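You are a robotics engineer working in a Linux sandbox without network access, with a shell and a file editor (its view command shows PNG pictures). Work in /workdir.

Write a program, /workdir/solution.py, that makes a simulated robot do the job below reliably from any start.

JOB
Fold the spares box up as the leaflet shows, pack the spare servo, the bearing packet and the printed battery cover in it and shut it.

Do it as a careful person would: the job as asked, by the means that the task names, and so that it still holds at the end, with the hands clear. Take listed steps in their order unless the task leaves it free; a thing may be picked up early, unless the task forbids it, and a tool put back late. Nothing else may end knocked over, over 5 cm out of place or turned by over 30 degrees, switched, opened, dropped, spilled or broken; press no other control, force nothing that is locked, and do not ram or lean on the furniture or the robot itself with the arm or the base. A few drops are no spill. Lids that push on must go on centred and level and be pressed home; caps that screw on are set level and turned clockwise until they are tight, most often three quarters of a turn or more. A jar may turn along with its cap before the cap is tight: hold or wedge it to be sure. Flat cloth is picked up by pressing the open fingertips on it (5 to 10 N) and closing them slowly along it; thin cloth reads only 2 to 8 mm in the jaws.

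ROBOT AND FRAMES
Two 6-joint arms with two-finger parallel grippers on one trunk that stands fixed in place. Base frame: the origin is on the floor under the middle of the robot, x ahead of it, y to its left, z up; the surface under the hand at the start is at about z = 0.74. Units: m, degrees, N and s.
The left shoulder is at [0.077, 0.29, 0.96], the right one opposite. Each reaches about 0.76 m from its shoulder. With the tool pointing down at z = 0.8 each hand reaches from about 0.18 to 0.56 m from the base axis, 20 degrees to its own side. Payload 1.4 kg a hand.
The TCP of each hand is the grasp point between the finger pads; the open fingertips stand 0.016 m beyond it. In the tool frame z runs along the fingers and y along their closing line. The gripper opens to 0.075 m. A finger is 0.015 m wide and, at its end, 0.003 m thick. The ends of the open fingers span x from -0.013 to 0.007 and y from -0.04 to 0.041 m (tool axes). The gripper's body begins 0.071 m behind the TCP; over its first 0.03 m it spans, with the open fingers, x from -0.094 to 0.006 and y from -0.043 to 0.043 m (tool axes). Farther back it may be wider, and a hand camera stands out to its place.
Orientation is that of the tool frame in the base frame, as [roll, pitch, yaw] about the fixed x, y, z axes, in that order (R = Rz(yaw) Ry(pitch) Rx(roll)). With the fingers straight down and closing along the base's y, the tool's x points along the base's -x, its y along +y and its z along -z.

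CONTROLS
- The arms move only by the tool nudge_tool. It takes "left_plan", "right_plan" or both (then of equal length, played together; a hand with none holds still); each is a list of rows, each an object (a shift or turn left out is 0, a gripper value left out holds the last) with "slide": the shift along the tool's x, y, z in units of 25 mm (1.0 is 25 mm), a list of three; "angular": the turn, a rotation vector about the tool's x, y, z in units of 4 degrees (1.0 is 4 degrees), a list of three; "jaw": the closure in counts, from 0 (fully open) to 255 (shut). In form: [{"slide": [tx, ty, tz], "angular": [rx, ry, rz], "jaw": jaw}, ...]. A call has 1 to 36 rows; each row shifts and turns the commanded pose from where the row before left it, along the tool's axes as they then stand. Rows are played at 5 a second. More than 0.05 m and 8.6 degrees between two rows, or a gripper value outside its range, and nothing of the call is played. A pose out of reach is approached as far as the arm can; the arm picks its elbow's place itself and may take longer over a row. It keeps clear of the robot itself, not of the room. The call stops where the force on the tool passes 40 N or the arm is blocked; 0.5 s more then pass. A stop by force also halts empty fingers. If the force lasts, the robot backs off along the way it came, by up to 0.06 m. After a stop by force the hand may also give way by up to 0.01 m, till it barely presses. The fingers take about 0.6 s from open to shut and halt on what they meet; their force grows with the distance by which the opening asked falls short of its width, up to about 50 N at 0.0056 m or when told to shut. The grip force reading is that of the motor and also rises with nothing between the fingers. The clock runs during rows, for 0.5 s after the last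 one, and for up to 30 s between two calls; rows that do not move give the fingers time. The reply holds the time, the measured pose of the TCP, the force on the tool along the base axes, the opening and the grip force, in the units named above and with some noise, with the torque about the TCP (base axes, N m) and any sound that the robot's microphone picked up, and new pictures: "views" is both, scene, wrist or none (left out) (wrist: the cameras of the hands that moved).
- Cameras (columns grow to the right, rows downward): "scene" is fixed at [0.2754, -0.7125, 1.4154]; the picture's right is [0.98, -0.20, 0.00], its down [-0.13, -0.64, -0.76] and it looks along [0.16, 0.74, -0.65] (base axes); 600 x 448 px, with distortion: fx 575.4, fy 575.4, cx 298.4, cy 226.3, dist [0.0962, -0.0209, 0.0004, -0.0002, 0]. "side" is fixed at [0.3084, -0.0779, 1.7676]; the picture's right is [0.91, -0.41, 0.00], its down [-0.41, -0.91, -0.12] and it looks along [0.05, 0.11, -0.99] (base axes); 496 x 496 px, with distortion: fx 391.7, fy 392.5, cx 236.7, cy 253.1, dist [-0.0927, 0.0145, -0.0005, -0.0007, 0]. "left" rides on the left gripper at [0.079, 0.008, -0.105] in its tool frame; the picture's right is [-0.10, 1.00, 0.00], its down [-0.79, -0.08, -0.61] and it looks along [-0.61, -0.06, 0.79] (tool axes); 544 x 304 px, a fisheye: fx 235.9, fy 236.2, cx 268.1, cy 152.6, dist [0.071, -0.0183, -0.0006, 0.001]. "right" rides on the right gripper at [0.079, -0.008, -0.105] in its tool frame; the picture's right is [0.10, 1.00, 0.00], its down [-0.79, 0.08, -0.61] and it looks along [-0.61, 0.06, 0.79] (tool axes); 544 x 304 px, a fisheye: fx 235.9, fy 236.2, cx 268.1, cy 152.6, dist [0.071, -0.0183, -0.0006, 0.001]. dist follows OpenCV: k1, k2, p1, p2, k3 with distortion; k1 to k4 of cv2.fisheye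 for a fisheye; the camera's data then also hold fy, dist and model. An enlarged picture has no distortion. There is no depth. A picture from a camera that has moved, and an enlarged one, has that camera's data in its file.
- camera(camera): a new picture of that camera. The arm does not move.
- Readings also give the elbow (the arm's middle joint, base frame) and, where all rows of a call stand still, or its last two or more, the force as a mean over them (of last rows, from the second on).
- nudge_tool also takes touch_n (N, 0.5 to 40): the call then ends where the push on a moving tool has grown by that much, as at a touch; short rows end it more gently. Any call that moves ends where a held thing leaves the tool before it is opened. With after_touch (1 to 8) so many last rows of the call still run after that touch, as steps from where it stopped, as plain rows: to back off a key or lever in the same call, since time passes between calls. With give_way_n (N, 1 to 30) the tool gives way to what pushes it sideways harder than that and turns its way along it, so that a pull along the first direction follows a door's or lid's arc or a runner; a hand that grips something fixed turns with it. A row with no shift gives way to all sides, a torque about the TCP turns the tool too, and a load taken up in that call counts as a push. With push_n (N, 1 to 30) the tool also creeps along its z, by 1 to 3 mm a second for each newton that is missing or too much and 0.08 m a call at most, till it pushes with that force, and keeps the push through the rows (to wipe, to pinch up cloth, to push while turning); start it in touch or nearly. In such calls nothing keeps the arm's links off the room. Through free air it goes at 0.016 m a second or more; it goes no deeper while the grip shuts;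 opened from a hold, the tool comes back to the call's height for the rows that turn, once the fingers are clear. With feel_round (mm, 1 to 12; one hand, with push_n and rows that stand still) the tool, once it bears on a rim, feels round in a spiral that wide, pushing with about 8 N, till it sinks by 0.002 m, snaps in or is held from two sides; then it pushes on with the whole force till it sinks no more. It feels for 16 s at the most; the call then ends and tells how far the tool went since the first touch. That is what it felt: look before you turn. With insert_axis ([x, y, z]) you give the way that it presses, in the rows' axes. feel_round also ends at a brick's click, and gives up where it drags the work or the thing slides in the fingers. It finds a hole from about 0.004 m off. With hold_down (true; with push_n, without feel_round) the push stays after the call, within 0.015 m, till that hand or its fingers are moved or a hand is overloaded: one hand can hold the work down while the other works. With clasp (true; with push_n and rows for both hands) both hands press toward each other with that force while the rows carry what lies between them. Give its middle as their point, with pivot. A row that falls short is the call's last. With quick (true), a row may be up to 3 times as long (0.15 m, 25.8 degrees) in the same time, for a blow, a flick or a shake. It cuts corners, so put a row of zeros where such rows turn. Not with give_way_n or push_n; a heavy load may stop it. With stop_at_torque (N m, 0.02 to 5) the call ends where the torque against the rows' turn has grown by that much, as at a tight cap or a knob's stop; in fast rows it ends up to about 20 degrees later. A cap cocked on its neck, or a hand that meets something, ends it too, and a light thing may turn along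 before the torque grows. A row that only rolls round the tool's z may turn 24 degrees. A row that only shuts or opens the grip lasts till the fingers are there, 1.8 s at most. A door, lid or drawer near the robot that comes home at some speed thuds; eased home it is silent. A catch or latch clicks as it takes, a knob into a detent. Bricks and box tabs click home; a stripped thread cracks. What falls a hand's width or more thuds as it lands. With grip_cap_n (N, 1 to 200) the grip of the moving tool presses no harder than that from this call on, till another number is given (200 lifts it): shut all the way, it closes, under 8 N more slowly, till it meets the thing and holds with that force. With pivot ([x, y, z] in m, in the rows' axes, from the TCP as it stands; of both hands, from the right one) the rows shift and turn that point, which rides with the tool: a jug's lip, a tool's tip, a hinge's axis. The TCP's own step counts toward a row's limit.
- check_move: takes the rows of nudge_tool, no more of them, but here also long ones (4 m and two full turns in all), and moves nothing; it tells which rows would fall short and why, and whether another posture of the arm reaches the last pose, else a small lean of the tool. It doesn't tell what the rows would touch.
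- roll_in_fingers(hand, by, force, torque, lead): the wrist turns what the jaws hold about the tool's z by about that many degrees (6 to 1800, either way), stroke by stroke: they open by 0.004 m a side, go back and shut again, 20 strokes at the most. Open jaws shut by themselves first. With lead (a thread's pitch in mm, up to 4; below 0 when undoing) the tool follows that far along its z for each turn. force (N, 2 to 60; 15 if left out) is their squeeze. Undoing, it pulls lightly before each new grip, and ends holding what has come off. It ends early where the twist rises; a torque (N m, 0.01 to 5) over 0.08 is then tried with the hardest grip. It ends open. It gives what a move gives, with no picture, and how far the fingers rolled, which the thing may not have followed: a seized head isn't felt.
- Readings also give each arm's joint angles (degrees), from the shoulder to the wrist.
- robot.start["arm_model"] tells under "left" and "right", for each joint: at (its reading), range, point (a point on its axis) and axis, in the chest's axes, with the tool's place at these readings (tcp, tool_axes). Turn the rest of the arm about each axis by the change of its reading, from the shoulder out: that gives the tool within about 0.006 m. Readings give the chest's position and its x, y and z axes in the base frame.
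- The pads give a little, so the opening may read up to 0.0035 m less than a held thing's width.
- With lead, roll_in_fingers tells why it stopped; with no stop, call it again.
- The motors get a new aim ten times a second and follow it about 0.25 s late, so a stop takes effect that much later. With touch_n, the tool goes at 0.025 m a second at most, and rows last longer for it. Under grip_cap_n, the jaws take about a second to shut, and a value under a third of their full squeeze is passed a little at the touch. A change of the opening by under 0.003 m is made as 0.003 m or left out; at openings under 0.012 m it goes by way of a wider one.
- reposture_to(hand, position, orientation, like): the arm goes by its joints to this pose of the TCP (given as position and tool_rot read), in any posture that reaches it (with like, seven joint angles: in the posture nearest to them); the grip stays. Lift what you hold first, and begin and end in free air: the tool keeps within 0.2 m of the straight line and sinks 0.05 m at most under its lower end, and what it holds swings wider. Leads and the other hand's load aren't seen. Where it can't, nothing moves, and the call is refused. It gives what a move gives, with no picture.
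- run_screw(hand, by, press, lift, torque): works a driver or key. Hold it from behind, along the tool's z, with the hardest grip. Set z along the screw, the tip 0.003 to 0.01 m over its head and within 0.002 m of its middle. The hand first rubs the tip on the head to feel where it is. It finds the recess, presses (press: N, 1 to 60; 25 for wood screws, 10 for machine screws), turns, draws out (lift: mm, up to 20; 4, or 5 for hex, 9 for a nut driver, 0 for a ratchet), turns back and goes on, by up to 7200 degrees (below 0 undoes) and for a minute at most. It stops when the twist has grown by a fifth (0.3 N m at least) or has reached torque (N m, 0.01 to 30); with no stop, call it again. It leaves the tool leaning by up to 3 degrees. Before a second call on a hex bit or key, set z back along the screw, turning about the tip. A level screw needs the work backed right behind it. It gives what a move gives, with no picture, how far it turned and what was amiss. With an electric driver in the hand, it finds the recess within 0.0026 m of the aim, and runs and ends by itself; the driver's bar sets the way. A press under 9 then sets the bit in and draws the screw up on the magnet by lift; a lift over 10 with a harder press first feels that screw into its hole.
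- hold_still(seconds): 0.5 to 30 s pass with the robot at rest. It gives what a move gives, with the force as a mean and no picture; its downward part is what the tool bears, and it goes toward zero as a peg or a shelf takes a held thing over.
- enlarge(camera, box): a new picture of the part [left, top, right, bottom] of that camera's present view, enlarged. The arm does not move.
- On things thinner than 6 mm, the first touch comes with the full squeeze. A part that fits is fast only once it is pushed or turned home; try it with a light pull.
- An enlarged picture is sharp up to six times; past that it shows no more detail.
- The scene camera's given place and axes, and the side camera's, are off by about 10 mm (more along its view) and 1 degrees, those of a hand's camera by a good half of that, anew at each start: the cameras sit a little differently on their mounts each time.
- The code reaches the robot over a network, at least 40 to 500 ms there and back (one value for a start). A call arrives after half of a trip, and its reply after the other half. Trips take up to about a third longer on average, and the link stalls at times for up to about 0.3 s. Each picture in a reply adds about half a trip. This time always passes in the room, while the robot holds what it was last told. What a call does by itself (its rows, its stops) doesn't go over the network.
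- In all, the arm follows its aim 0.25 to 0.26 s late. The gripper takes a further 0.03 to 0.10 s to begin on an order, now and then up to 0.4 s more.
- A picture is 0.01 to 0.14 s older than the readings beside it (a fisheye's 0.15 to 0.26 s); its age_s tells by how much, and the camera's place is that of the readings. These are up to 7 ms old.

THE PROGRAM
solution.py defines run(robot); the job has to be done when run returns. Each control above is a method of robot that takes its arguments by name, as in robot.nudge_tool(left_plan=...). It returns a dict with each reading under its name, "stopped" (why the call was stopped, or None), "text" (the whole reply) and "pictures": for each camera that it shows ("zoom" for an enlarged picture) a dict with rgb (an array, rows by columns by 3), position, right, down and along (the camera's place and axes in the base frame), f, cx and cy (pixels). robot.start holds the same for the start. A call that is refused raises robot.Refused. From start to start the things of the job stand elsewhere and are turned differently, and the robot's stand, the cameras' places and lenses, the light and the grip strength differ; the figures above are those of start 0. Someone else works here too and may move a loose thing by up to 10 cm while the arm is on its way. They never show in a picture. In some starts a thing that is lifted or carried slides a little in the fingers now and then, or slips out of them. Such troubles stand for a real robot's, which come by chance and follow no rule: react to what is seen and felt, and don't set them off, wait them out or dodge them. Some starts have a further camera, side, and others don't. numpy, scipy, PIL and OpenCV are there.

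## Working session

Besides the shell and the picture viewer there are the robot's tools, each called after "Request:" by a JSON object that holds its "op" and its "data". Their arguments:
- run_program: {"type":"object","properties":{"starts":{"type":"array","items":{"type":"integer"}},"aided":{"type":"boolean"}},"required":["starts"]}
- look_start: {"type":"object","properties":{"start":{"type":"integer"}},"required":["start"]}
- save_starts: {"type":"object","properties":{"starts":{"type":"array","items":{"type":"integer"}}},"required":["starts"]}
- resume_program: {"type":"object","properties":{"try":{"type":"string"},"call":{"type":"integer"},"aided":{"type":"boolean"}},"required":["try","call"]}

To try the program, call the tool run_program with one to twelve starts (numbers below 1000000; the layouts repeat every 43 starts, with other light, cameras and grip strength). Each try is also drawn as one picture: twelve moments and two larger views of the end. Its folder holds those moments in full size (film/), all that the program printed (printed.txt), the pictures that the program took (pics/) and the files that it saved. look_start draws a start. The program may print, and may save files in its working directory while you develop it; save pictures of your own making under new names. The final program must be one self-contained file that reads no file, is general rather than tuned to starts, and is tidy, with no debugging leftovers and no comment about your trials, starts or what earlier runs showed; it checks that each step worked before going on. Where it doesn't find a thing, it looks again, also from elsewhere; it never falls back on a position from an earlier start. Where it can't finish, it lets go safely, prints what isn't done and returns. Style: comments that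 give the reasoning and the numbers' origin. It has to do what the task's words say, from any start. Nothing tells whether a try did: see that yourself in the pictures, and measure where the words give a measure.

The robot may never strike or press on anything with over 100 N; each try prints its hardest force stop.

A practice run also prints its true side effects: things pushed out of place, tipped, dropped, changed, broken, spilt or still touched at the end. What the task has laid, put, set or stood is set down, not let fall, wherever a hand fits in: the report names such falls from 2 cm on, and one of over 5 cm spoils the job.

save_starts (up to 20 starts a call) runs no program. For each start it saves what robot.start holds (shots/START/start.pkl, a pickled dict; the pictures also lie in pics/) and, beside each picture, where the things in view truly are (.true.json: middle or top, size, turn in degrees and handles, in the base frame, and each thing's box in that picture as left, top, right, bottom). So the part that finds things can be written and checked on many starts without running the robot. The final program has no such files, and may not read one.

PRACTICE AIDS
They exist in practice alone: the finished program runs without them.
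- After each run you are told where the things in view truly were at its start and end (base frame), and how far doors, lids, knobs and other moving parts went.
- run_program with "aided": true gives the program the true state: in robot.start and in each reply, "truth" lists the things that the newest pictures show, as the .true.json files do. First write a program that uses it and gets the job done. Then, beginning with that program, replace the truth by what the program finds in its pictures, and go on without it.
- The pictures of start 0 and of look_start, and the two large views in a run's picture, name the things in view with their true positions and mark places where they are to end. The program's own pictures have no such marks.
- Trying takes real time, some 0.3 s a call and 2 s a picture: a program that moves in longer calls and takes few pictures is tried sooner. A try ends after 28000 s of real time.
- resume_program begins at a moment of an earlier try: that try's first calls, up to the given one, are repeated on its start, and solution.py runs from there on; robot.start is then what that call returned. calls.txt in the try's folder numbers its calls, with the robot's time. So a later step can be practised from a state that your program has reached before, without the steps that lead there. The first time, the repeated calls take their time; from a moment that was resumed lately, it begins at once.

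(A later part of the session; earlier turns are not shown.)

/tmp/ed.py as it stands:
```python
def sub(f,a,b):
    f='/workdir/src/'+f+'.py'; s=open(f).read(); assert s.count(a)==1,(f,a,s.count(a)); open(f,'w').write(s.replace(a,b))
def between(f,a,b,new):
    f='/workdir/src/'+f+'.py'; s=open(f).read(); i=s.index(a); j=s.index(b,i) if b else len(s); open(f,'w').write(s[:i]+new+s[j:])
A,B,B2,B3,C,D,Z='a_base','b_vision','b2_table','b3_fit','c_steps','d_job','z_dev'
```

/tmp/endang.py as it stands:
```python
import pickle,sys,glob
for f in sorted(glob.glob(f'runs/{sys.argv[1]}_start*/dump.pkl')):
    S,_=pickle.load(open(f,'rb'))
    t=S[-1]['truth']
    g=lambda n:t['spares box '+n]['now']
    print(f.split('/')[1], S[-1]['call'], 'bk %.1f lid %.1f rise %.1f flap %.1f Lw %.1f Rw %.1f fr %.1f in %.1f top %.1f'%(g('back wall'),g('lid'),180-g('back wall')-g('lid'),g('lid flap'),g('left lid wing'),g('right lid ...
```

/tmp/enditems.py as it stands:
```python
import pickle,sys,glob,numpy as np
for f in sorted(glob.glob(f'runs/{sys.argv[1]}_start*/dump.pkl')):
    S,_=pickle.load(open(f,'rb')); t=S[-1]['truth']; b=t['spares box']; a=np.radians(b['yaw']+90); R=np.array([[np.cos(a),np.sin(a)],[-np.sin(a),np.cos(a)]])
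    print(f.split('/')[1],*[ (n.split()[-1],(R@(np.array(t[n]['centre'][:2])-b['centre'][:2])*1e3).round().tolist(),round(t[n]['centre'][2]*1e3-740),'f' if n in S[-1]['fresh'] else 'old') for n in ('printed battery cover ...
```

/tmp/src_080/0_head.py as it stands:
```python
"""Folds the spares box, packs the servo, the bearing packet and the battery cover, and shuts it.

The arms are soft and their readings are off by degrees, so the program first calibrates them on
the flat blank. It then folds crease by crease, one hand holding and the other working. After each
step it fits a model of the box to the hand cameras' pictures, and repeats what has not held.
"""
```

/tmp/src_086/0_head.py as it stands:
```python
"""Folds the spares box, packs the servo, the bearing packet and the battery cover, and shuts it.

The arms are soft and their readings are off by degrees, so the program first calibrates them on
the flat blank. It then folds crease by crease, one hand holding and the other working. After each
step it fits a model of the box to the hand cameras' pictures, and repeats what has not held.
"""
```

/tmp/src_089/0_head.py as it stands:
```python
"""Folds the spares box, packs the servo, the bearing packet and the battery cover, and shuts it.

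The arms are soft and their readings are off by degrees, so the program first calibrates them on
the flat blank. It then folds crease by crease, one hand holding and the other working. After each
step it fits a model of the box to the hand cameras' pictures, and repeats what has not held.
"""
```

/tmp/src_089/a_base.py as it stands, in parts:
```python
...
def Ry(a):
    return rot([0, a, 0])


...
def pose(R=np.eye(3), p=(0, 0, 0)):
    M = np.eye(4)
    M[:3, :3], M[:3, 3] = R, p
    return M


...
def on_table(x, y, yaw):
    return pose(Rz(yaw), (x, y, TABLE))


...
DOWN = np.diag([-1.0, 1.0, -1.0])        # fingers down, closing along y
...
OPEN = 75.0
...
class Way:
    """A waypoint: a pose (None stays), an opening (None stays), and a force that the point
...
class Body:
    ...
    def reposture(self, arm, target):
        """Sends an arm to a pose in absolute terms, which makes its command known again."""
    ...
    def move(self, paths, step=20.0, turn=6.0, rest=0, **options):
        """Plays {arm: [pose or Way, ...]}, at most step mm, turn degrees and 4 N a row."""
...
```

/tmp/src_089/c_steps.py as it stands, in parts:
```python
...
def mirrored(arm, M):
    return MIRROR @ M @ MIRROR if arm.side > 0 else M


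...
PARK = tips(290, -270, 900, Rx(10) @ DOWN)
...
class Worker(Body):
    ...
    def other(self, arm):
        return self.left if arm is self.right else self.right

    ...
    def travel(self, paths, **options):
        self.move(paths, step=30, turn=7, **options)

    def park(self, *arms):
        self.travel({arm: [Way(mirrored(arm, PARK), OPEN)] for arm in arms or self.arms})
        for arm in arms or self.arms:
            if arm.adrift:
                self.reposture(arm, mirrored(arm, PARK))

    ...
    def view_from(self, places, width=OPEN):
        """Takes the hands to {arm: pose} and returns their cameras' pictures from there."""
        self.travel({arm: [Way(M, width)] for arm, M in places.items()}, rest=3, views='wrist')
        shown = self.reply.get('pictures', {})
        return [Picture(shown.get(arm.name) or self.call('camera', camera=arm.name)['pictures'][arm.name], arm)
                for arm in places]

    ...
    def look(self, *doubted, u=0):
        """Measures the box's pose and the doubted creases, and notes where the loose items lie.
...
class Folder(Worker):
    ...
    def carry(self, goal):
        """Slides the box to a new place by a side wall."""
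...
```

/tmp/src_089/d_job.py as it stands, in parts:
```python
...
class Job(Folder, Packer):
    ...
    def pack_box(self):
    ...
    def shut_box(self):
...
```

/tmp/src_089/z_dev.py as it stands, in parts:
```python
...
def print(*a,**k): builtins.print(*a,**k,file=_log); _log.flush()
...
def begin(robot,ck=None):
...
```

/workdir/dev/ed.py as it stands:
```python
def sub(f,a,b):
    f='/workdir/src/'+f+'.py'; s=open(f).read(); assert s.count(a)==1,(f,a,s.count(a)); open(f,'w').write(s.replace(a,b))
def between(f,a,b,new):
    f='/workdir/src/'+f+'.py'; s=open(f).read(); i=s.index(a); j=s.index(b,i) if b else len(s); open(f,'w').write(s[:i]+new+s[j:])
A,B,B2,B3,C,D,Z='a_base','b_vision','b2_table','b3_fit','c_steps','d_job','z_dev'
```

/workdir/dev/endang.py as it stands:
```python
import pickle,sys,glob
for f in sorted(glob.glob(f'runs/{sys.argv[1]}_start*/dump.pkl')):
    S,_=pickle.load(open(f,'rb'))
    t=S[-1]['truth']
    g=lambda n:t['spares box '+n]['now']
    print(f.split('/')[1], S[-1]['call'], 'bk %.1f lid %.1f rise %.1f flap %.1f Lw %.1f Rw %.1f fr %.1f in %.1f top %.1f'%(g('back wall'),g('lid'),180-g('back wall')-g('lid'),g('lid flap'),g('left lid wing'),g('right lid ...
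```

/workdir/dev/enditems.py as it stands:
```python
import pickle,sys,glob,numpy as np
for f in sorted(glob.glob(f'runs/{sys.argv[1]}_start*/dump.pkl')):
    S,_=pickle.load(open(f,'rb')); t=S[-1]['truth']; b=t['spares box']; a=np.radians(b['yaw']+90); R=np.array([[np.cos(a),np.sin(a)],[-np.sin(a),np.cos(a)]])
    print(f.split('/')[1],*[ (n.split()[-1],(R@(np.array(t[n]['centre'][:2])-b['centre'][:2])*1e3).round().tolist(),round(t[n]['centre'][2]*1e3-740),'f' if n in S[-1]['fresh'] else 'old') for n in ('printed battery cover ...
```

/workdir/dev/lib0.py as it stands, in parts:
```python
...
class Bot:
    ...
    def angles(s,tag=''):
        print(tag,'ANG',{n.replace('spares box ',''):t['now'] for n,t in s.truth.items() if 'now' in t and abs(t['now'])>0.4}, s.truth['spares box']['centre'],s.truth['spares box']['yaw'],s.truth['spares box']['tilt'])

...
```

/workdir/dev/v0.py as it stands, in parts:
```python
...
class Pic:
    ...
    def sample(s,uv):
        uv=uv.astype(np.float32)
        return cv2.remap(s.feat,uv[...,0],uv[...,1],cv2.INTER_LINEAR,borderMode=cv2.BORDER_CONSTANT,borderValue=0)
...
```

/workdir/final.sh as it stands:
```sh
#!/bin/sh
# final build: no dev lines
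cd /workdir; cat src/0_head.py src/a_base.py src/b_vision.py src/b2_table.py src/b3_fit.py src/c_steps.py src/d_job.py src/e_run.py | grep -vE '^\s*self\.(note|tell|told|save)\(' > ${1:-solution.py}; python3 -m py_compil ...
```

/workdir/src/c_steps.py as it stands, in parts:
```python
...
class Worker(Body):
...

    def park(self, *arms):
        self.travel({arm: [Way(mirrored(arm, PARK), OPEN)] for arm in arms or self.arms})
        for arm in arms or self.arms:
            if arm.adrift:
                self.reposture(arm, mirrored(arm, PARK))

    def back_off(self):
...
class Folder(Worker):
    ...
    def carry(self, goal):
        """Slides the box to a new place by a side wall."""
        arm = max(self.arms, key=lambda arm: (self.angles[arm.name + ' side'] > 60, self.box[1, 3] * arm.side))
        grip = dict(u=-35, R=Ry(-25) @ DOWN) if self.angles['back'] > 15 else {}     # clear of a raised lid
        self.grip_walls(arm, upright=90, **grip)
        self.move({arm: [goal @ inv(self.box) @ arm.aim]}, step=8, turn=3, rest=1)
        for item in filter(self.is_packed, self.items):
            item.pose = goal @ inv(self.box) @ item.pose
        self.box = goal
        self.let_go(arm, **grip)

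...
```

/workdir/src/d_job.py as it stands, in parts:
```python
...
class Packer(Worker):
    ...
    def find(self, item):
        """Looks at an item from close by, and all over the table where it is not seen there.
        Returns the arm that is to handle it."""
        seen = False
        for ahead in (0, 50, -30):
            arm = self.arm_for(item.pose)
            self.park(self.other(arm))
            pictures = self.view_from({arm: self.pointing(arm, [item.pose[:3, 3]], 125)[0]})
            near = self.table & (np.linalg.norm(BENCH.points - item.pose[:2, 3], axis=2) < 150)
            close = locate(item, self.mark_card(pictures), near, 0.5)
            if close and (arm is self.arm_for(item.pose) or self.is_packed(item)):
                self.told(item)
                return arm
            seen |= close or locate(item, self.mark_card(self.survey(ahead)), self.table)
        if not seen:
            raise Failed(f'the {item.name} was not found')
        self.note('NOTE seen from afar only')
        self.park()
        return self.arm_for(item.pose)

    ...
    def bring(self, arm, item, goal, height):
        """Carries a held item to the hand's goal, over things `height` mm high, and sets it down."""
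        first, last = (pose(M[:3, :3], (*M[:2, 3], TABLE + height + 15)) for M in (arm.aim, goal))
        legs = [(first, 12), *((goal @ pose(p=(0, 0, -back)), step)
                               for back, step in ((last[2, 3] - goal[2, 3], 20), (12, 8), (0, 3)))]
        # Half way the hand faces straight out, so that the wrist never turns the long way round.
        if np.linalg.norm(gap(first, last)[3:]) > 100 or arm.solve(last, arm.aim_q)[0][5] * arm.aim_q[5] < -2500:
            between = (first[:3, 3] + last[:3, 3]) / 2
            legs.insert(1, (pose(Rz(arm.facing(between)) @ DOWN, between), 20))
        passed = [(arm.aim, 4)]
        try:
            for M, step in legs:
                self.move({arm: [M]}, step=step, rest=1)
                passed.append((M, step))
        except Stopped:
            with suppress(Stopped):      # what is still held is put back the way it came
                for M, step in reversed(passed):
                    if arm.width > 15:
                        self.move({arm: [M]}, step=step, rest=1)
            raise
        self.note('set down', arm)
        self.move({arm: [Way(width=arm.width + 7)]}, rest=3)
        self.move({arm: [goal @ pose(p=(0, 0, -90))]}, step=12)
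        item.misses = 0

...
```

```bash
cd /workdir && cat mk.sh; ls exp 2>/dev/null | tail -3; f=$(ls */x17* x17* 2>/dev/null); echo $f; cat $f; grep "== open" runs/088_start39/log.txt
```

```text
#!/bin/sh
cat src/a_base.py src/b_vision.py src/b2_table.py src/b3_fit.py src/c_steps.py src/d_job.py src/z_dev.py dev/$1.py > solution.py && python3 -m py_compile solution.py
dev/x17.py
def experiment(robot):
    j=begin(robot); j.learn_arms()
    if j.truth: j.X=j.box@inv(j.true_box())
    j.choose_line(); print('line',j.line)
    for it in j.items: j.told(it)
    j.save('cal'); j.place_box(335); j.save('placed')
    j.fold_box(); j.pack_box(); j.shut_box(); print('DONE')
== open 378 t=888.5 [ 2. -0. -3.] [-4.  0.  1.]
```

```bash
cd /workdir && cp runs/088_start39/ck_open.pkl /tmp/ck_open39.pkl && cat > dev/x30.py <<'E'
def experiment(robot):
    j=begin(robot,'/tmp/ck_open39.pkl'); j.quiet=()
    j.carry(on_table(380,-28,0)); j.park(); j.look('back',u=20); print('box',j.box[:2,3])
    j.pack_box(); j.shut_box(); print('DONE')
E
./mk.sh x30
```

```text
(no output)
```

Request:
{"op": "resume_program", "data": {"try": "088_start39", "call": 378, "aided": true}}

```text
start 39: the program ran to its end; ended at 1141 s after 150 calls; force stops 0; side effects: none; picture: runs/090_start39/film.png
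truly, at the start (base frame, m): spares box middle [0.391, -0.124, 0.741], turned -105.0 degrees; spare servo middle [0.435, 0.097, 0.75], turned -59.0 degrees; spares box inside top [0.392, -0.124, 0.742], turned -105.0 degrees; bearing packet middle [0.34, 0.097, 0.749], turned 99.0 degrees; printed battery cover middle [0.322, -0.318, 0.749], turned -118.0 degrees; spares box right side middle [0.361, -0.233, 0.741], turned to -0.0 degrees (shut 90.0, open 0.0); spares box right front ear middle [0.276, -0.209, 0.741], turned to -0.0 degrees (shut 90.0, open 0.0); spares box left front ear middle [0.335, 0.008, 0.741], turned to -0.0 degrees (shut 90.0, open 0.0); spares box front wall middle [0.305, -0.101, 0.741], turned to -0.0 degrees (shut 90.0, open 0.0); spares box right back ear middle [0.447, -0.256, 0.741], turned to 0.0 degrees (shut 90.0, open 0.0); spares box wall top middle [0.277, -0.093, 0.741], turned to -0.0 degrees (shut 90.0, open 0.0); spares box inner wall middle [0.249, -0.085, 0.741], turned to -0.0 degrees (shut 90.0, open 0.0); spares box back wall middle [0.477, -0.148, 0.741], turned to -0.0 degrees (shut 90.0, open 0.0); spares box left side middle [0.421, -0.015, 0.741], turned to -0.0 degrees (shut 90.0, open 0.0); spares box right lid wing middle [0.536, -0.27, 0.741], turned to 0.0 degrees (shut 90.0, open 0.0); orange plug middle [0.345, -0.412, 0.746], turned -90.0 degrees
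truly, at the end (base frame, m): spares box middle [0.346, -0.062, 0.741], turned -89.0 degrees; spare servo middle [0.348, -0.015, 0.752], turned 1.0 degrees; spares box inside top [0.347, -0.062, 0.742], turned -89.0 degrees; bearing packet middle [0.346, -0.06, 0.751], turned 2.0 degrees; printed battery cover middle [0.348, -0.109, 0.751], turned -89.0 degrees; spares box right side middle [0.348, -0.148, 0.768], turned to 91.1 degrees (shut 90.0, open 0.0); orange plug middle [0.345, -0.412, 0.746], turned -90.0 degrees; spares box wall top middle [0.285, -0.064, 0.795], turned to 88.2 degrees (shut 90.0, open 0.0); spares box right back ear middle [0.407, -0.118, 0.767], turned to 89.3 degrees (shut 90.0, open 0.0); white tray middle [0.465, 0.255, 0.758], turned -90.0 degrees; spares box inner wall middle [0.288, -0.064, 0.769], turned to 91.0 degrees (shut 90.0, open 0.0); spares box front wall middle [0.283, -0.064, 0.768], turned to 89.5 degrees (shut 90.0, open 0.0); black strap reel middle [0.4, 0.45, 0.755], turned -90.0 degrees; red plug middle [0.435, -0.412, 0.746], turned -90.0 degrees; spares box right lid wing middle [0.502, -0.14, 0.814], turned to 94.8 degrees (shut 90.0, open 0.0); spares box left side middle [0.343, 0.023, 0.768], turned to 91.3 degrees (shut 90.0, open 0.0)
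truly, parts that move: spares box right side turns from 90 (shut) to 0 (open) degrees: -0 at the start, -0 to 162.8 on the way, 91.1 at the end; spares box right front ear turns from 90 (shut) to 0 (open) degrees: -0 at the start, -72 to 162.7 on the way, 89.6 at the end; spares box left front ear turns from 90 (shut) to 0 (open) degrees: -0 at the start, -65.9 to 163.7 on the way, 89.6 at the end; spares box front wall turns from 90 (shut) to 0 (open) degrees: -0 at the start, -0.2 to 90.5 on the way, 89.5 at the end; spares box right back ear turns from 90 (shut) to 0 (open) degrees: 0 at the start, -74.6 to 172.1 on the way, 89.3 at the end; spares box wall top turns from 90 (shut) to 0 (open) degrees: -0 at the start, -0 to 102 on the way, 88.2 at the end; spares box inner wall turns from 90 (shut) to 0 (open) degrees: -0 at the start, -0 to 108.2 on the way, 91 at the end; spares box back wall turns from 90 (shut) to 0 (open) degrees: -0 at the start, -1.8 to 86 on the way, 29 at the end
```

```bash
cd /workdir && cat runs/090_start39/log.txt | ./sq | cut -c1-150 | tail -60
```

```text
382 resumed
386 wall bk30 db[-2 -1 1] |R[-32 -86 21] w1 F[2 1 -1]
390 LOOK m0.03 bk=30 ;
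box [377.4 -31.4]
394 cover [313 -323] 153 e[-3 -2]2
395 pack lean 0
398 grip |R[-66 -293 3] w44 F[0 1 4]
402 set down |R[2 -48 10] w44 F[0 1 2]
407 cover [382 -77] -3 e[3 1]-2
409 LOOK m0.03 bk=29 ;
413 servo [429 96] 0 e[-2 -4]-0
416 servo [428 96] 0 e[-2 -4]-0
419 servo [430 96] -2 e[-1 -5]-2
419 NOTE room 35
424 wall db[-1 -2 0] |R[-34 -85 22] w1 F[0 0 2]
 NOTE 425 right hand out of reach, : row 7 (row 7: the arm would meet the robot's body; short by 0.008 m and 0.0 degrees)
 BACK OFF ['carry', 'move'] out of reach
 NOTE 429 right hand out of reach, : row 1 (row 1: the arm would meet the robot's body; short by 0.013 m and 0.0 degrees)
436 LOOK m0.03 bk=29 ;
437 LOOK m0.03 bk=29 ; db[1 3 0]
441 servo [430 97] -2 e[-1 -4]-2
442 pack lean 0 db[1 3 0]
445 grip db[1 3 0] |L[86 163 0] lag[2 -2 5] w40 F[-2 1 1]
449 set down db[1 3 0] |L[0 46 10] w40 F[0 0 1]
454 servo [347 -26] -4 e[2 -8]-5
456 LOOK m0.03 bk=29 ; db[1 2 0]
460 packet [335 113] 0 e[-1 -2]-0
461 pack lean 0 db[1 2 0]
464 grip db[1 2 0] |L[-8 180 2] w56 F[0 1 2]
468 set down db[1 2 0] |L[1 1 6] w55 F[0 1 3]
473 packet [344 -60] 2 e[1 4]0
475 LOOK m0.03 bk=29 ; db[1 2 0]
== packed 476 t=1063.1 [-2 -2 -1] [-1 0 -1]
 NOTE 478 right hand out of reach, : row 3 (row 3: the arm would meet the robot's body; short by 0.01 m and 0.0 degrees)
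 BACK OFF ['grip_walls', 'move'] out of reach
488 LOOK m0.02 ;
 NOTE 491 right hand out of reach, : row 3 (row 3: the arm would meet the robot's body; short by 0.01 m and 0.0 degrees)
 BACK OFF ['grip_walls', 'move'] out of reach
501 LOOK m0.03 ; db[2 2 -1]
 NOTE 504 right hand out of reach, : row 3 (row 3: the arm would meet the robot's body; short by 0.011 m and 0.0 degrees)
 BACK OFF ['grip_walls', 'move'] out of reach
514 LOOK m0.03 ; db[2 1 -1]
 NOTE 517 right hand out of reach, : row 3 (row 3: the arm would meet the robot's body; short by 0.011 m and 0.0 degrees)
 BACK OFF ['grip_walls', 'move'] out of reach
527 LOOK m0.03 ;
FAILED the box could not be put straight
real 360
```

```bash
cd /tmp && python3 - <<'E'
from ed import *
sub(C,'''        """Slides the box to a new place by a side wall."""
''','''        """Slides the box to a new place by a side wall. The higher the lid stands, the more the
        hand keeps to the front and leans back; near the robot there is no room for that."""
''')
sub(C,'''        grip = dict(u=-35, R=Ry(-25) @ DOWN) if self.angles['back'] > 15 else {}     # clear of a raised lid
''','''        back = self.angles['back']
        grip = dict(u=-35, R=Ry(-25) @ DOWN) if back > 45 else dict(u=-20, R=DOWN) if back > 15 else {}
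''')
E
cd /workdir && ./mk.sh x30
```

```text
(no output)
```

Request:
{"op": "resume_program", "data": {"try": "088_start39", "call": 378, "aided": true}}

```text
start 39: the program ran to its end; ended at 1201 s after 155 calls; force stops 0; side effects: sp bearings was dropped, not set down; bearing packet was let fall 6 cm into its place; picture: runs/091_start39/film.png
truly, at the start (base frame, m): spares box middle [0.391, -0.124, 0.741], turned -105.0 degrees; spare servo middle [0.435, 0.097, 0.75], turned -59.0 degrees; spares box inside top [0.392, -0.124, 0.742], turned -105.0 degrees; bearing packet middle [0.34, 0.097, 0.749], turned 99.0 degrees; printed battery cover middle [0.322, -0.318, 0.749], turned -118.0 degrees; spares box right side middle [0.361, -0.233, 0.741], turned to -0.0 degrees (shut 90.0, open 0.0); spares box right front ear middle [0.276, -0.209, 0.741], turned to -0.0 degrees (shut 90.0, open 0.0); spares box left front ear middle [0.335, 0.008, 0.741], turned to -0.0 degrees (shut 90.0, open 0.0); spares box front wall middle [0.305, -0.101, 0.741], turned to -0.0 degrees (shut 90.0, open 0.0); spares box right back ear middle [0.447, -0.256, 0.741], turned to 0.0 degrees (shut 90.0, open 0.0); spares box wall top middle [0.277, -0.093, 0.741], turned to -0.0 degrees (shut 90.0, open 0.0); spares box inner wall middle [0.249, -0.085, 0.741], turned to -0.0 degrees (shut 90.0, open 0.0); spares box back wall middle [0.477, -0.148, 0.741], turned to -0.0 degrees (shut 90.0, open 0.0); spares box left side middle [0.421, -0.015, 0.741], turned to -0.0 degrees (shut 90.0, open 0.0); spares box right lid wing middle [0.536, -0.27, 0.741], turned to 0.0 degrees (shut 90.0, open 0.0); orange plug middle [0.345, -0.412, 0.746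], turned -90.0 degrees
truly, at the end (base frame, m): spares box middle [0.384, -0.035, 0.741], turned -90.0 degrees; spare servo middle [0.385, 0.015, 0.752], turned 0.0 degrees; spares box inside top [0.385, -0.035, 0.742], turned -90.0 degrees; bearing packet middle [0.385, -0.033, 0.751], turned 0.0 degrees; printed battery cover middle [0.385, -0.082, 0.751], turned -91.0 degrees; spares box right side middle [0.384, -0.121, 0.768], turned to 89.9 degrees (shut 90.0, open 0.0); orange plug middle [0.345, -0.412, 0.746], turned -90.0 degrees; spares box right lid wing middle [0.388, -0.116, 0.772], turned to 94.4 degrees (shut 90.0, open 0.0); white tray middle [0.465, 0.255, 0.758], turned -90.0 degrees; black strap reel middle [0.4, 0.45, 0.755], turned -90.0 degrees; red plug middle [0.435, -0.412, 0.746], turned -90.0 degrees; spares box wall top middle [0.324, -0.035, 0.795], turned to 88.2 degrees (shut 90.0, open 0.0); spares box right back ear middle [0.444, -0.092, 0.768], turned to 89.5 degrees (shut 90.0, open 0.0); spares box front wall middle [0.322, -0.035, 0.768], turned to 89.5 degrees (shut 90.0, open 0.0); spares box inner wall middle [0.327, -0.035, 0.769], turned to 91.0 degrees (shut 90.0, open 0.0); spares box lid flap middle [0.33, -0.035, 0.766], turned to 84.8 degrees (shut 90.0, open 0.0)
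truly, parts that move: spares box right side turns from 90 (shut) to 0 (open) degrees: -0 at the start, -0 to 90.5 on the way, 89.9 at the end; spares box right front ear turns from 90 (shut) to 0 (open) degrees: -0 at the start, -0 to -0 on the way, -0 at the end; spares box left front ear turns from 90 (shut) to 0 (open) degrees: -0 at the start, -0 to -0 on the way, -0 at the end; spares box front wall turns from 90 (shut) to 0 (open) degrees: -0 at the start, -0 to 89.5 on the way, 89.5 at the end; spares box right back ear turns from 90 (shut) to 0 (open) degrees: 0 at the start, 0 to 90 on the way, 89.5 at the end; spares box wall top turns from 90 (shut) to 0 (open) degrees: -0 at the start, -0 to 88.3 on the way, 88.2 at the end; spares box inner wall turns from 90 (shut) to 0 (open) degrees: -0 at the start, -0 to 91 on the way, 91 at the end; spares box back wall turns from 90 (shut) to 0 (open) degrees: -0 at the start, -0 to 90.4 on the way, 87.9 at the end
```

```bash
cd /workdir && cat runs/091_start39/log.txt | ./sq | cut -c1-150 | tail -60; python3 dev/endang.py 091
```

```text
382 resumed
386 wall bk31 |R[-20 -86 23] w1 F[-1 -1 2]
390 LOOK m0.03 bk=31 ;
box [380.9 -32.6]
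394 cover [313 -323] 153 e[-3 -2]2
395 pack lean 0
398 grip |R[-69 -292 2] w44 F[0 1 2]
402 set down |R[2 -49 9] w44 F[0 1 0]
407 cover [385 -81] -2 e[2 -1]-1
409 LOOK m0.03 bk=31 ;
413 servo [429 96] -2 e[-2 -4]-2
416 servo [430 96] -2 e[0 -5]-2
419 servo [429 96] 0 e[-2 -4]-0
419 NOTE room 35
424 wall db[1 -3 0] |R[-20 -85 22] w1 F[-2 -2 0]
428 LOOK m0.02 bk=30 ;
432 servo [430 97] -2 e[0 -4]-2
433 pack lean 0
436 grip |L[95 176 3] w41 F[-1 0 1]
440 set down |L[0 48 12] w41 F[-1 0 0]
445 servo [337 -37] -4 e[1 -9]-5
447 LOOK m0.04 bk=30 ;
451 packet [335 113] -2 e[-1 -2]-2
452 pack lean 0
455 grip |L[0 192 3] w56 F[-1 1 0]
 NOTE 458 left hand out of reach, : row 1 (row 1: the arm would meet the other arm; short by 0.006 m and 0.0 degrees)
 BACK OFF ['bring', 'move'] out of reach
472 LOOK m0.03 bk=30 ;
476 packet [327 116] 0 e[0 -2]1
477 pack lean 0
480 grip |L[-7 195 3] w56 F[0 0 1]
 NOTE 483 left hand out of reach, : row 2 (row 2: the arm would meet the other arm; short by 0.006 m and 0.0 degrees)
 NOTE 484 left hand out of reach, : row 1 (row 1: the arm would meet the other arm; short by 0.009 m and 1.0 degrees)
 BACK OFF ['bring', 'move'] out of reach
 REACH 486 left miss 0 elbow 35 q[56 62 39 80 91 -33]
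 REACH 487 left miss 1 elbow 32 q[56 62 33 85 91 -33]
495 LOOK m0.03 bk=30 ;
== packed 496 t=1100.9 [2 -1 -1] [1 0 -1]
500 wall |R[-22 -86 22] w1 F[0 0 2]
503 LOOK m0.02 ;
506 held |L[-66 -56 43] w1 F[-1 1 0]
509 chain bk76 lid5 db[0 4 1] |R[102 -67 143] w0 F[2 0 -1] |L[-66 -59 43] w1 F[-1 2 1]
510 over bk90 lid54 db[0 4 1] |R[-3 -65 107] lag[-1 3 5] w0 F[1 0 1] |L[-66 -59 43] w1 F[-2 2 1]
512 down lid58 db[0 4 1] |R[-7 -66 101] lag[-1 4 6] w0 F[1 0 0]
513 LOOK m0.04 lid=60 fl=43(47) ; db[3 0 -1]
515 touch r33 off7 end[-82 100] P[-72 111] Q[-38 141] fl52 db[3 0 -1]
518 backed r33 off5 end[-81 93] P[-71 104] Q[-37 135] fl57 db[3 0 -1]
519 32 75 r32 off4 end[-74 80] P[-66 93] Q[-32 123] fl73 db[3 0 -1]
520 33 92 r31 off2 end[-63 73] P[-57 87] Q[-23 117] fl90 db[3 1 -1]
521 32 103 r39 off2 end[-52 77] P[-51 85] Q[-17 115] fl102 db[3 1 -1]
522 28 106 r33 off2 end[-50 65] P[-49 79] Q[-20 106] lid63 fl106 db[3 1 -1]
523 23 101 r18 off3 end[-47 44] P[-51 72] Q[-32 90] lid73 fl110 db[3 1 -1]
525 on lid r12 off4 end[-56 36] P[-55 71] Q[-34 91] bk87 lid80 fl95 db[7 1 -2]
527 LOOK m0.04 lid=78 fl=107(95) ;
528 pressed r-130 off-28 end[-55 2] P[-20 178] Q[-20 178] lid95 fl85
532 LOOK m0.03 bk=87 lid=90(95) fl=99(85) ;
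== shut 533 t=1200.7 [-3 1 -1] [1 -1 -2]
DONE
real 480
091_start39 532 bk 87.9 lid 95.1 rise -3.0 flap 84.8 Lw 94.3 Rw 94.4 fr 89.5 in 91.0 top 88.2 fresh
```

```bash
cd /workdir && sed -n '/^class Body/,/def reaches/p' src/a_base.py; sed -n '/    def move/,/^    def [a-z]/p' src/a_base.py | head -70; grep -n "^48[2-6]" runs/091_start39/calls.txt; grep -c . runs/091_start39/calls.txt; grep -h "would meet the other" runs/08*/log.txt | wc -l
```

```text
class Body:
    """Both arms, moved through lists of fingertip poses."""

    def __init__(self, robot):
        self.robot = robot
        self.left, self.right = Arm('left', robot.start), Arm('right', robot.start)
        self.arms = (self.left, self.right)
        self.reply = robot.start
        self.clicks = 0

    def call(self, control, **arguments):
        try:
            self.reply = getattr(self.robot, control)(**arguments)
        except self.robot.Refused as refusal:
            for arm in self.arms:
                arm.resync()
            raise Stopped(str(refusal)) from None
        self.clicks += self.reply['text'].count('click')
        for arm in self.arms:
            if arm.name + '_position' in self.reply:
                arm.read(self.reply)
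        return self.reply

    def reaches(self, arm, target, margin=9):
    def move(self, paths, step=20.0, turn=6.0, rest=0, **options):
        """Plays {arm: [pose or Way, ...]}, at most step mm, turn degrees and 4 N a row."""
        paths = {arm: [w if isinstance(w, Way) else Way(w) for w in path] for arm, path in paths.items()}
        rows = {arm: [(arm.aim, arm.wrench, None)] for arm in paths}
        opening = {arm: arm.width for arm in paths}
        for ways in zip(*paths.values()):
            legs = []
            for arm, way in zip(paths, ways):
                first, wrench, _ = rows[arm][-1]
                legs.append((arm, way, first, gap(first, first if way.pose is None else way.pose), wrench))
            count = max(max(np.linalg.norm(d[:3]) / step, np.linalg.norm(d[3:]) / turn,
                            np.linalg.norm((way.wrench - wrench)[:3]) / 4) for _, way, _, d, wrench in legs)
            count = max(1, int(np.ceil(count - 1e-6)))
            for arm, way, first, d, wrench in legs:
                rows[arm] += [(pose(rot(d[3:] * t) @ first[:3, :3], first[:3, 3] + d[:3] * t),
                               wrench + (way.wrench - wrench) * t,
                               None if way.width is None else opening[arm] + (way.width - opening[arm]) * t)
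                              for t in np.arange(1, count + 1) / count]
                if way.width is not None:
                    opening[arm] = way.width
        self.play({arm: rows[arm][1:] + rows[arm][-1:] * rest for arm in paths}, options)

    def play(self, rows, options):
482:482 1080.3 s nudge_tool
483:483 1081.3 s nudge_tool
484:484 1082.2 s nudge_tool
485:485 1083.6 s nudge_tool
486:486 1085.1 s nudge_tool
533
0
```

```bash
cd /workdir && sed -n '/    def play/,/^    def reposture/p' src/a_base.py; sed -n '/    def resync/,/^    def [a-z]/p' src/a_base.py; grep -h "out of reach" runs/08[4-9]*/log.txt | cut -c1-140 | head
```

```text
    def play(self, rows, options):
        """Sends {arm: [(pose, wrench, opening), ...]} to the robot, 36 rows a call."""
        while any(rows.values()):
            idle = {arm: (arm.aim, arm.wrench, None) for arm in self.arms if arm not in rows}
            plans = {arm.name + '_plan': [arm.row(*row) for row in rows[arm][:36]] for arm in rows}
            reply = self.call('nudge_tool', **plans, **options)
            played, reason = 36, reply['stopped']
            if reason or 'out of reach' in reply['text']:
                for arm in self.arms:
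                    arm.resync()
                # Card that open jaws were only guiding also counts as a held thing that left them.
                slip = re.search(r'row (\d+) \((left|right) hand\): the held thing left', reason or '')
                if not slip or not getattr(self, slip[2]).asked:
                    raise Stopped(reason or 'out of reach')
                played = min(int(slip[1]), len(next(iter(rows.values()))) - 1)
                rows = {**{arm: [row] * len(next(iter(rows.values()))) for arm, row in idle.items()}, **rows}
            rows = {arm: rows[arm][played:] for arm in rows}
    def resync(self):
        """After a stop the robot takes the measured pose for its command. The arm then settles
        by some millimetres, so the command is only roughly known till the next reposture."""
        self.sent, self.adrift = self.reading, True
        self.aim, self.aim_q, self.lead = self.now, self.q + self.offset, np.zeros(6)
        self.wrench = np.zeros(6)

    def calibrate(self, offset, mount):
   NOTE 59  left hand out of reach, : row 8 (row 8: the arm would meet the robot's body; short by 0.001 m and 3.0 degrees)
   BACK OFF ['bring', 'move']  out of reach
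```

```bash
cd /tmp && python3 - <<'E'
from ed import *
sub(C,'''    def park(self, *arms):
        self.travel({arm: [Way(mirrored(arm, PARK), OPEN)] for arm in arms or self.arms})
        for arm in arms or self.arms:
            if arm.adrift:
                self.reposture(arm, mirrored(arm, PARK))
''','''    def park(self, *arms, out=0):
        places = {arm: mirrored(arm, pose(p=(0, -out, 0)) @ PARK) for arm in arms or self.arms}
        self.travel({arm: [Way(M, OPEN)] for arm, M in places.items()})
        for arm, M in places.items():
            if arm.adrift:
                self.reposture(arm, M)
''')
sub(D,'''            self.park(self.other(arm))
            pictures = self.view_from({arm: self.pointing''','''            # A parked hand leaves the other one room up to 60 mm across the middle.
            self.park(self.other(arm), out=np.clip(-self.box[1, 3] * arm.side - 30, 0, 60))
            pictures = self.view_from({arm: self.pointing''')
sub(D,'''            with suppress(Stopped):      # what is still held is put back the way it came
                for M, step in reversed(passed):
                    if arm.width > 15:
                        self.move({arm: [M]}, step=step, rest=1)
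            raise
''','''            # What is still held is put back the way it came, going on after further stops.
            for _ in range(5):
                with suppress(Stopped):
                    while passed and arm.width > 15:
                        self.move({arm: [passed[-1][0]]}, step=passed[-1][1], rest=1)
                        passed.pop()
            raise
''')
E
cd /workdir && ./mk.sh x30
```

```text
(no output)
```

Request:
{"op": "resume_program", "data": {"try": "088_start39", "call": 378, "aided": true}}

```text
start 39: the program ran to its end; ended at 1159 s after 126 calls; force stops 0; side effects: none; picture: runs/092_start39/film.png
truly, at the start (base frame, m): spares box middle [0.391, -0.124, 0.741], turned -105.0 degrees; spare servo middle [0.435, 0.097, 0.75], turned -59.0 degrees; spares box inside top [0.392, -0.124, 0.742], turned -105.0 degrees; bearing packet middle [0.34, 0.097, 0.749], turned 99.0 degrees; printed battery cover middle [0.322, -0.318, 0.749], turned -118.0 degrees; spares box right side middle [0.361, -0.233, 0.741], turned to -0.0 degrees (shut 90.0, open 0.0); spares box right front ear middle [0.276, -0.209, 0.741], turned to -0.0 degrees (shut 90.0, open 0.0); spares box left front ear middle [0.335, 0.008, 0.741], turned to -0.0 degrees (shut 90.0, open 0.0); spares box front wall middle [0.305, -0.101, 0.741], turned to -0.0 degrees (shut 90.0, open 0.0); spares box right back ear middle [0.447, -0.256, 0.741], turned to 0.0 degrees (shut 90.0, open 0.0); spares box wall top middle [0.277, -0.093, 0.741], turned to -0.0 degrees (shut 90.0, open 0.0); spares box inner wall middle [0.249, -0.085, 0.741], turned to -0.0 degrees (shut 90.0, open 0.0); spares box back wall middle [0.477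, -0.148, 0.741], turned to -0.0 degrees (shut 90.0, open 0.0); spares box left side middle [0.421, -0.015, 0.741], turned to -0.0 degrees (shut 90.0, open 0.0); spares box right lid wing middle [0.536, -0.27, 0.741], turned to 0.0 degrees (shut 90.0, open 0.0); orange plug middle [0.345, -0.412, 0.746], turned -90.0 degrees
truly, at the end (base frame, m): spares box middle [0.385, -0.036, 0.741], turned -90.0 degrees; spare servo middle [0.386, 0.013, 0.752], turned 0.0 degrees; spares box inside top [0.387, -0.036, 0.742], turned -90.0 degrees; bearing packet middle [0.387, -0.034, 0.751], turned 1.0 degrees; printed battery cover middle [0.385, -0.083, 0.751], turned -92.0 degrees; orange plug middle [0.345, -0.412, 0.746], turned -90.0 degrees; spares box right side middle [0.386, -0.122, 0.768], turned to 89.8 degrees (shut 90.0, open 0.0); spares box right lid wing middle [0.389, -0.117, 0.772], turned to 94.3 degrees (shut 90.0, open 0.0); white tray middle [0.465, 0.255, 0.758], turned -90.0 degrees; red plug middle [0.435, -0.412, 0.746], turned -90.0 degrees; black strap reel middle [0.4, 0.45, 0.755], turned -90.0 degrees; spares box wall top middle [0.325, -0.037, 0.795], turned to 88.2 degrees (shut 90.0, open 0.0); spares box right back ear middle [0.446, -0.093, 0.768], turned to 89.5 degrees (shut 90.0, open 0.0); spares box front wall middle [0.323, -0.037, 0.768], turned to 89.5 degrees (shut 90.0, open 0.0); spares box inner wall middle [0.328, -0.037, 0.769], turned to 91.1 degrees (shut 90.0, open 0.0); spares box lid flap middle [0.332, -0.037, 0.766], turned to 84.8 degrees (shut 90.0, open 0.0)
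truly, parts that move: spares box right side turns from 90 (shut) to 0 (open) degrees: -0 at the start, -0 to 91.4 on the way, 89.8 at the end; spares box right front ear turns from 90 (shut) to 0 (open) degrees: -0 at the start, -0 to -0 on the way, -0 at the end; spares box left front ear turns from 90 (shut) to 0 (open) degrees: -0 at the start, -0 to -0 on the way, -0 at the end; spares box front wall turns from 90 (shut) to 0 (open) degrees: -0 at the start, -0 to 89.5 on the way, 89.5 at the end; spares box right back ear turns from 90 (shut) to 0 (open) degrees: 0 at the start, 0 to 90 on the way, 89.5 at the end; spares box wall top turns from 90 (shut) to 0 (open) degrees: -0 at the start, -0 to 88.3 on the way, 88.2 at the end; spares box inner wall turns from 90 (shut) to 0 (open) degrees: -0 at the start, -0 to 91.1 on the way, 91.1 at the end; spares box back wall turns from 90 (shut) to 0 (open) degrees: -0 at the start, -0 to 90.4 on the way, 87.9 at the end
```

```bash
cd /workdir && cat runs/092_start39/log.txt | ./sq | cut -c1-130 | sed -n '/room/,/== packed/p;/DONE/p;/FAIL/p'; python3 dev/endang.py 092; python3 dev/enditems.py 092
```

```text
419 NOTE room 35
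424 wall |R[-17 -86 25] w1 F[4 2 0]
428 LOOK m0.03 bk=28 ;
432 servo [430 96] -2 e[0 -4]-2
433 pack lean 0
436 grip |L[91 175 3] w41 F[-1 0 1]
440 set down |L[-1 48 11] w41 F[0 0 0]
445 servo [339 -35] -4 e[1 -9]-5
447 LOOK m0.03 bk=29 ;
451 packet [335 113] 0 e[-1 -2]-0
452 pack lean 0
455 grip |L[-4 190 6] w55 F[-1 0 1]
459 set down |L[1 0 9] w55 F[1 0 3]
464 packet [340 -72] 2 e[1 3]1
466 LOOK m0.04 bk=29 ;
== packed 467 t=1058.7 [0 0 -4] [-5 1 -2]
DONE
092_start39 503 bk 87.9 lid 95.1 rise -3.0 flap 84.8 Lw 94.2 Rw 94.3 fr 89.5 in 91.1 top 88.2 fresh
092_start39 ('cover', [0.0, -47.0], 11, 'f') ('packet', [2.0, 2.0], 11, 'f') ('servo', [1.0, 49.0], 12, 'f')
```

```bash
cd /workdir && rm -rf /tmp/src_092; cp -r src /tmp/src_092
ls -d runs/0{76,77,78,79,84,86,88,89}_* | wc -l; grep -h "BACK OFF" runs/0{76,77,78,79,84,86,88,89}_*/log.txt | sed 's/row [0-9]*/row/' | cut -c1-80 | sort | uniq -c | sort -rn; grep -B3 -A3 "BACK OFF \['bring'" runs/0{76,77,78,79,84,86,88,89}_*/log.txt | grep -E "pack lean|shift|NOTE|servo \[|packet \[|cover \[" | ./sq | sed 's/runs\///;s/\/log.txt//' | cut -c1-100 | head -50
```

```text
86
      8    BACK OFF ['<lambda>', 'shift']  the grip has missed
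      7    BACK OFF ['bring', 'move']  stopped in row (left hand): 
      6    BACK OFF ['take', 'move']  out of reach
      4    BACK OFF ['<lambda>', 'pack']  the grip has missed
      2    BACK OFF ['bring', 'move']  stopped in row (right hand):
      2    BACK OFF ['bring', 'move']  out of reach
      2    BACK OFF ['both', 'move']  out of reach
      1    BACK OFF ['bring', 'move']  stopped in row (left hand):
078_start106- NOTE 39 left hand out of reach, : row 23 (row 23: the arm would meet the robot's body;
078_start106- NOTE 40 left hand out of reach, : row 1 (row 1: the arm would meet the robot's body; s
078_start106- NOTE 48 heard: thud
078_start106-52 servo [285 101] -6 e[1 -5]-3
078_start106-52 draw servo [285.4 100.5] -> [350 90]
078_start59-327 servo [257 243] 42 e[1 -1]-2
078_start59- NOTE 332 stopped in row 7 (left hand): the held thing left the tool; the commanded pose
078_start59-347 servo [270 250] 37 e[1 0]-0
079_start320-58 shift bearing packet [509.8 137.8] -> [482 150] lean 0
079_start320- NOTE 62 stopped in row 4 (left hand): the held thing left the tool; the commanded pose
079_start320-74 packet [511 134] 112 e[3 -3]-0
079_start320-75 shift bearing packet [510.9 134 ] -> [482 150] lean 0
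084_start1009-47 shift servo [280.8 87.8] -> [278 96] lean 0 db[1 -7 2]
084_start1009- NOTE 51 stopped in row 4 (left hand): the held thing left the tool; the commanded pos
084_start1009-63 servo [277 84] -115 e[-2 0]1
084_start1009-64 shift servo [276.9 84.2] -> [278 96] lean 0 db[1 -7 2]
084_start1009-81 shift bearing packet [426.8 84.9] -> [428 102] lean 0 db[1 -7 2]
084_start1009- NOTE 85 stopped in row 4 (left hand): the held thing left the tool; the commanded pos
084_start1009-451 shift servo [278.9 98.3] -> [278 108] lean 0
084_start1009- NOTE 455 stopped in row 4 (left hand): the held thing left the tool; the commanded po
084_start1009-470 servo [293 89] 4 e[0 -5]-0
084_start1009-473 servo [294 90] 6 e[1 -4]1
084_start1017-356 shift battery cover [355.3 -147.6] -> [356 -150] lean 0 bk31 db[-3 -1 0]
084_start1017- NOTE 360 stopped in row 4 (right hand): the held thing left the tool; the commanded p
084_start1017-376 cover [357 -158] 2 e[-1 0]1
084_start1017-379 cover [358 -157] 2 e[0 1]1
084_start1017- NOTE 440 stopped in row 8 (left hand): the held thing left the tool; the commanded po
084_start1051-383 cover [396 -297] 0 e[-4 -3]-2
084_start1051- NOTE 388 stopped in row 7 (right hand): the held thing left the tool; the commanded p
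084_start1051-403 cover [399 -306] 28 e[-4 -4]-1
084_start1051-406 cover [400 -306] 28 e[-3 -4]-1
084_start1138-53 shift servo [266.7 100.4] -> [320 96] lean 24
084_start1138- NOTE 59 left hand out of reach, : row 8 (row 8: the arm would meet the robot's body; 
084_start1138-74 servo [268 102] -126 e[-2 -1]1
084_start1138-76 shift servo [267.5 102.1] -> [278 108] lean 12
084_start136-383 servo [275 185] 176 e[-1 2]-2
084_start136- NOTE 388 stopped in row 6 (left hand): the held thing left the tool; the commanded pos
084_start136-404 servo [274 198] 176 e[-2 3]-3
084_start136-407 servo [275 198] 176 e[-2 2]-3
088_start40-426 shift servo [422.3 103.1] -> [344 102] hold (0, 0) db[0 3 0]
088_start40- NOTE 431 stopped in row 10 (left hand): the held thing left the tool; the commanded pos
088_start40-444 servo [403 100] -6 e[-1 -5]-2
088_start40-451 shift servo [403.5 100.2] -> [344 102] hold (0, 0) db[0 3 0]
```

```bash
cd /workdir; for s in 11 12; do timeout 560 python3 dev/t8.py $s 0.12 99 > /tmp/t8_$s.txt & done; wait; cat /tmp/t8_1[12].txt | cut -c1-330
```

```text
40 moves 215
40 moves 218
```

```bash
cd /workdir && ./final.sh && cp solution.py /tmp/final_093.py && grep -nE "self\.(note|tell|told|save)|open\(|truth|pickle" solution.py; diff /tmp/final_087.py solution.py; python3 - <<'E'
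import random
random.seed(20261228)
lays=random.sample([l for l in range(43) if l!=39],42)
print([l+43*random.randrange(300,20000) for l in lays[:11]+[39]])
print([l+43*random.randrange(300,20000) for l in lays[11:23]])
print([l+43*random.randrange(300,20000) for l in lays[23:35]])
E
```

```text
992,994c992,995
<     def park(self, *arms):
<         self.travel({arm: [Way(mirrored(arm, PARK), OPEN)] for arm in arms or self.arms})
<         for arm in arms or self.arms:
---
>     def park(self, *arms, out=0):
>         places = {arm: mirrored(arm, pose(p=(0, -out, 0)) @ PARK) for arm in arms or self.arms}
>         self.travel({arm: [Way(M, OPEN)] for arm, M in places.items()})
>         for arm, M in places.items():
996c997
<                 self.reposture(arm, mirrored(arm, PARK))
---
>                 self.reposture(arm, M)
1264c1265,1266
<         """Slides the box to a new place by a side wall."""
---
>         """Slides the box to a new place by a side wall. The higher the lid stands, the more the
>         hand keeps to the front and leans back; near the robot there is no room for that."""
1266c1268,1269
<         grip = dict(u=-35, R=Ry(-25) @ DOWN) if self.angles['back'] > 15 else {}     # clear of a raised lid
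---
>         back = self.angles['back']
>         grip = dict(u=-35, R=Ry(-25) @ DOWN) if back > 45 else dict(u=-20, R=DOWN) if back > 15 else {}
1268a1272,1273
>         for item in filter(self.is_packed, self.items):
>             item.pose = goal @ inv(self.box) @ item.pose
1519c1524,1525
<             self.park(self.other(arm))
---
>             # A parked hand leaves the other one room up to 60 mm across the middle.
>             self.park(self.other(arm), out=np.clip(-self.box[1, 3] * arm.side - 30, 0, 60))
1566c1572
<                     and any(fits(M, (item.turn, lean), spare) for lean in (0, -12)):
---
>                     and any(fits(M, (item.turn, lean), spare) for lean in (0, -12, 12)[:2 if spare else 3]):
1579c1585
<             goal, _ = self.spot(arm, item, [*regions, self.table], farthest=farthest, slid_past=cells)
---
>             goal, _ = self.spot(arm, item, regions, farthest=farthest, slid_past=cells)
1612,1615c1618,1623
<             with suppress(Stopped):      # what is still held is put back the way it came
<                 for M, step in reversed(passed):
<                     if arm.width > 15:
<                         self.move({arm: [M]}, step=step, rest=1)
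---
>             # What is still held is put back the way it came, going on after further stops.
>             for _ in range(5):
>                 with suppress(Stopped):
>                     while passed and arm.width > 15:
>                         self.move({arm: [passed[-1][0]]}, step=passed[-1][1], rest=1)
>                         passed.pop()
1634,1635c1642,1643
<         else:
<             self.draw(arm, item, regions)
---
>         else:                            # if it can't even be gripped, any better place is a gain
>             self.draw(arm, item, regions if holds else [*regions, self.table])
1637a1646,1662
>     def make_room(self, item):
>         """Slides the box away from an item that is hemmed in beside it, and so much nearer to the
>         robot that the hands still reach into it."""
>         loose = [outline for other in self.items if not self.is_packed(other) for outline in other.outlines(other.pose)]
>         for by in (35, 20):
>             goal = on_table(335, self.line - by * self.arm_for(item.pose).side, 0)
>             if np.linalg.norm(gap(self.box, goal)[:2]) < 20:
>                 return
>             if not BENCH.meets(BENCH.draw(loose) | ~self.unblocked, [laid(goal, oblong(170, 182, 18))]):
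>                 self.park()
>                 return self.carry(goal)
> 
>     def lean_for(self, item):
>         """The lean with which a hand can take an item to pack it, or None."""
>         arm = self.arm_for(item.pose)
>         return next((lean for lean in (0, -12, 12) if self.can_grip(arm, item, item.turn, lean)), None)
> 
1643c1668
<         lean = next((lean for lean in (0, -12, 12) if self.can_grip(arm, item, item.turn, lean)), None)
---
>         lean = self.lean_for(item)
1645c1670,1673
<             return self.shift(item, ~self.needed)
---
>             self.shift(item, ~self.needed)
>             if abs(item.pose[1, 3] - self.box[1, 3]) < 170 and self.lean_for(item) is None:
>                 self.make_room(item)
>             return
[313453, 803995, 258721, 398185, 831909, 73734, 399070, 646977, 406616, 233456, 51744, 383169]
[647001, 404694, 669861, 296913, 323846, 216640, 411726, 490392, 270857, 834455, 386323, 609682]
[355756, 287072, 647989, 553557, 217229, 589189, 758382, 777270, 363517, 239440, 469579, 541233]
```

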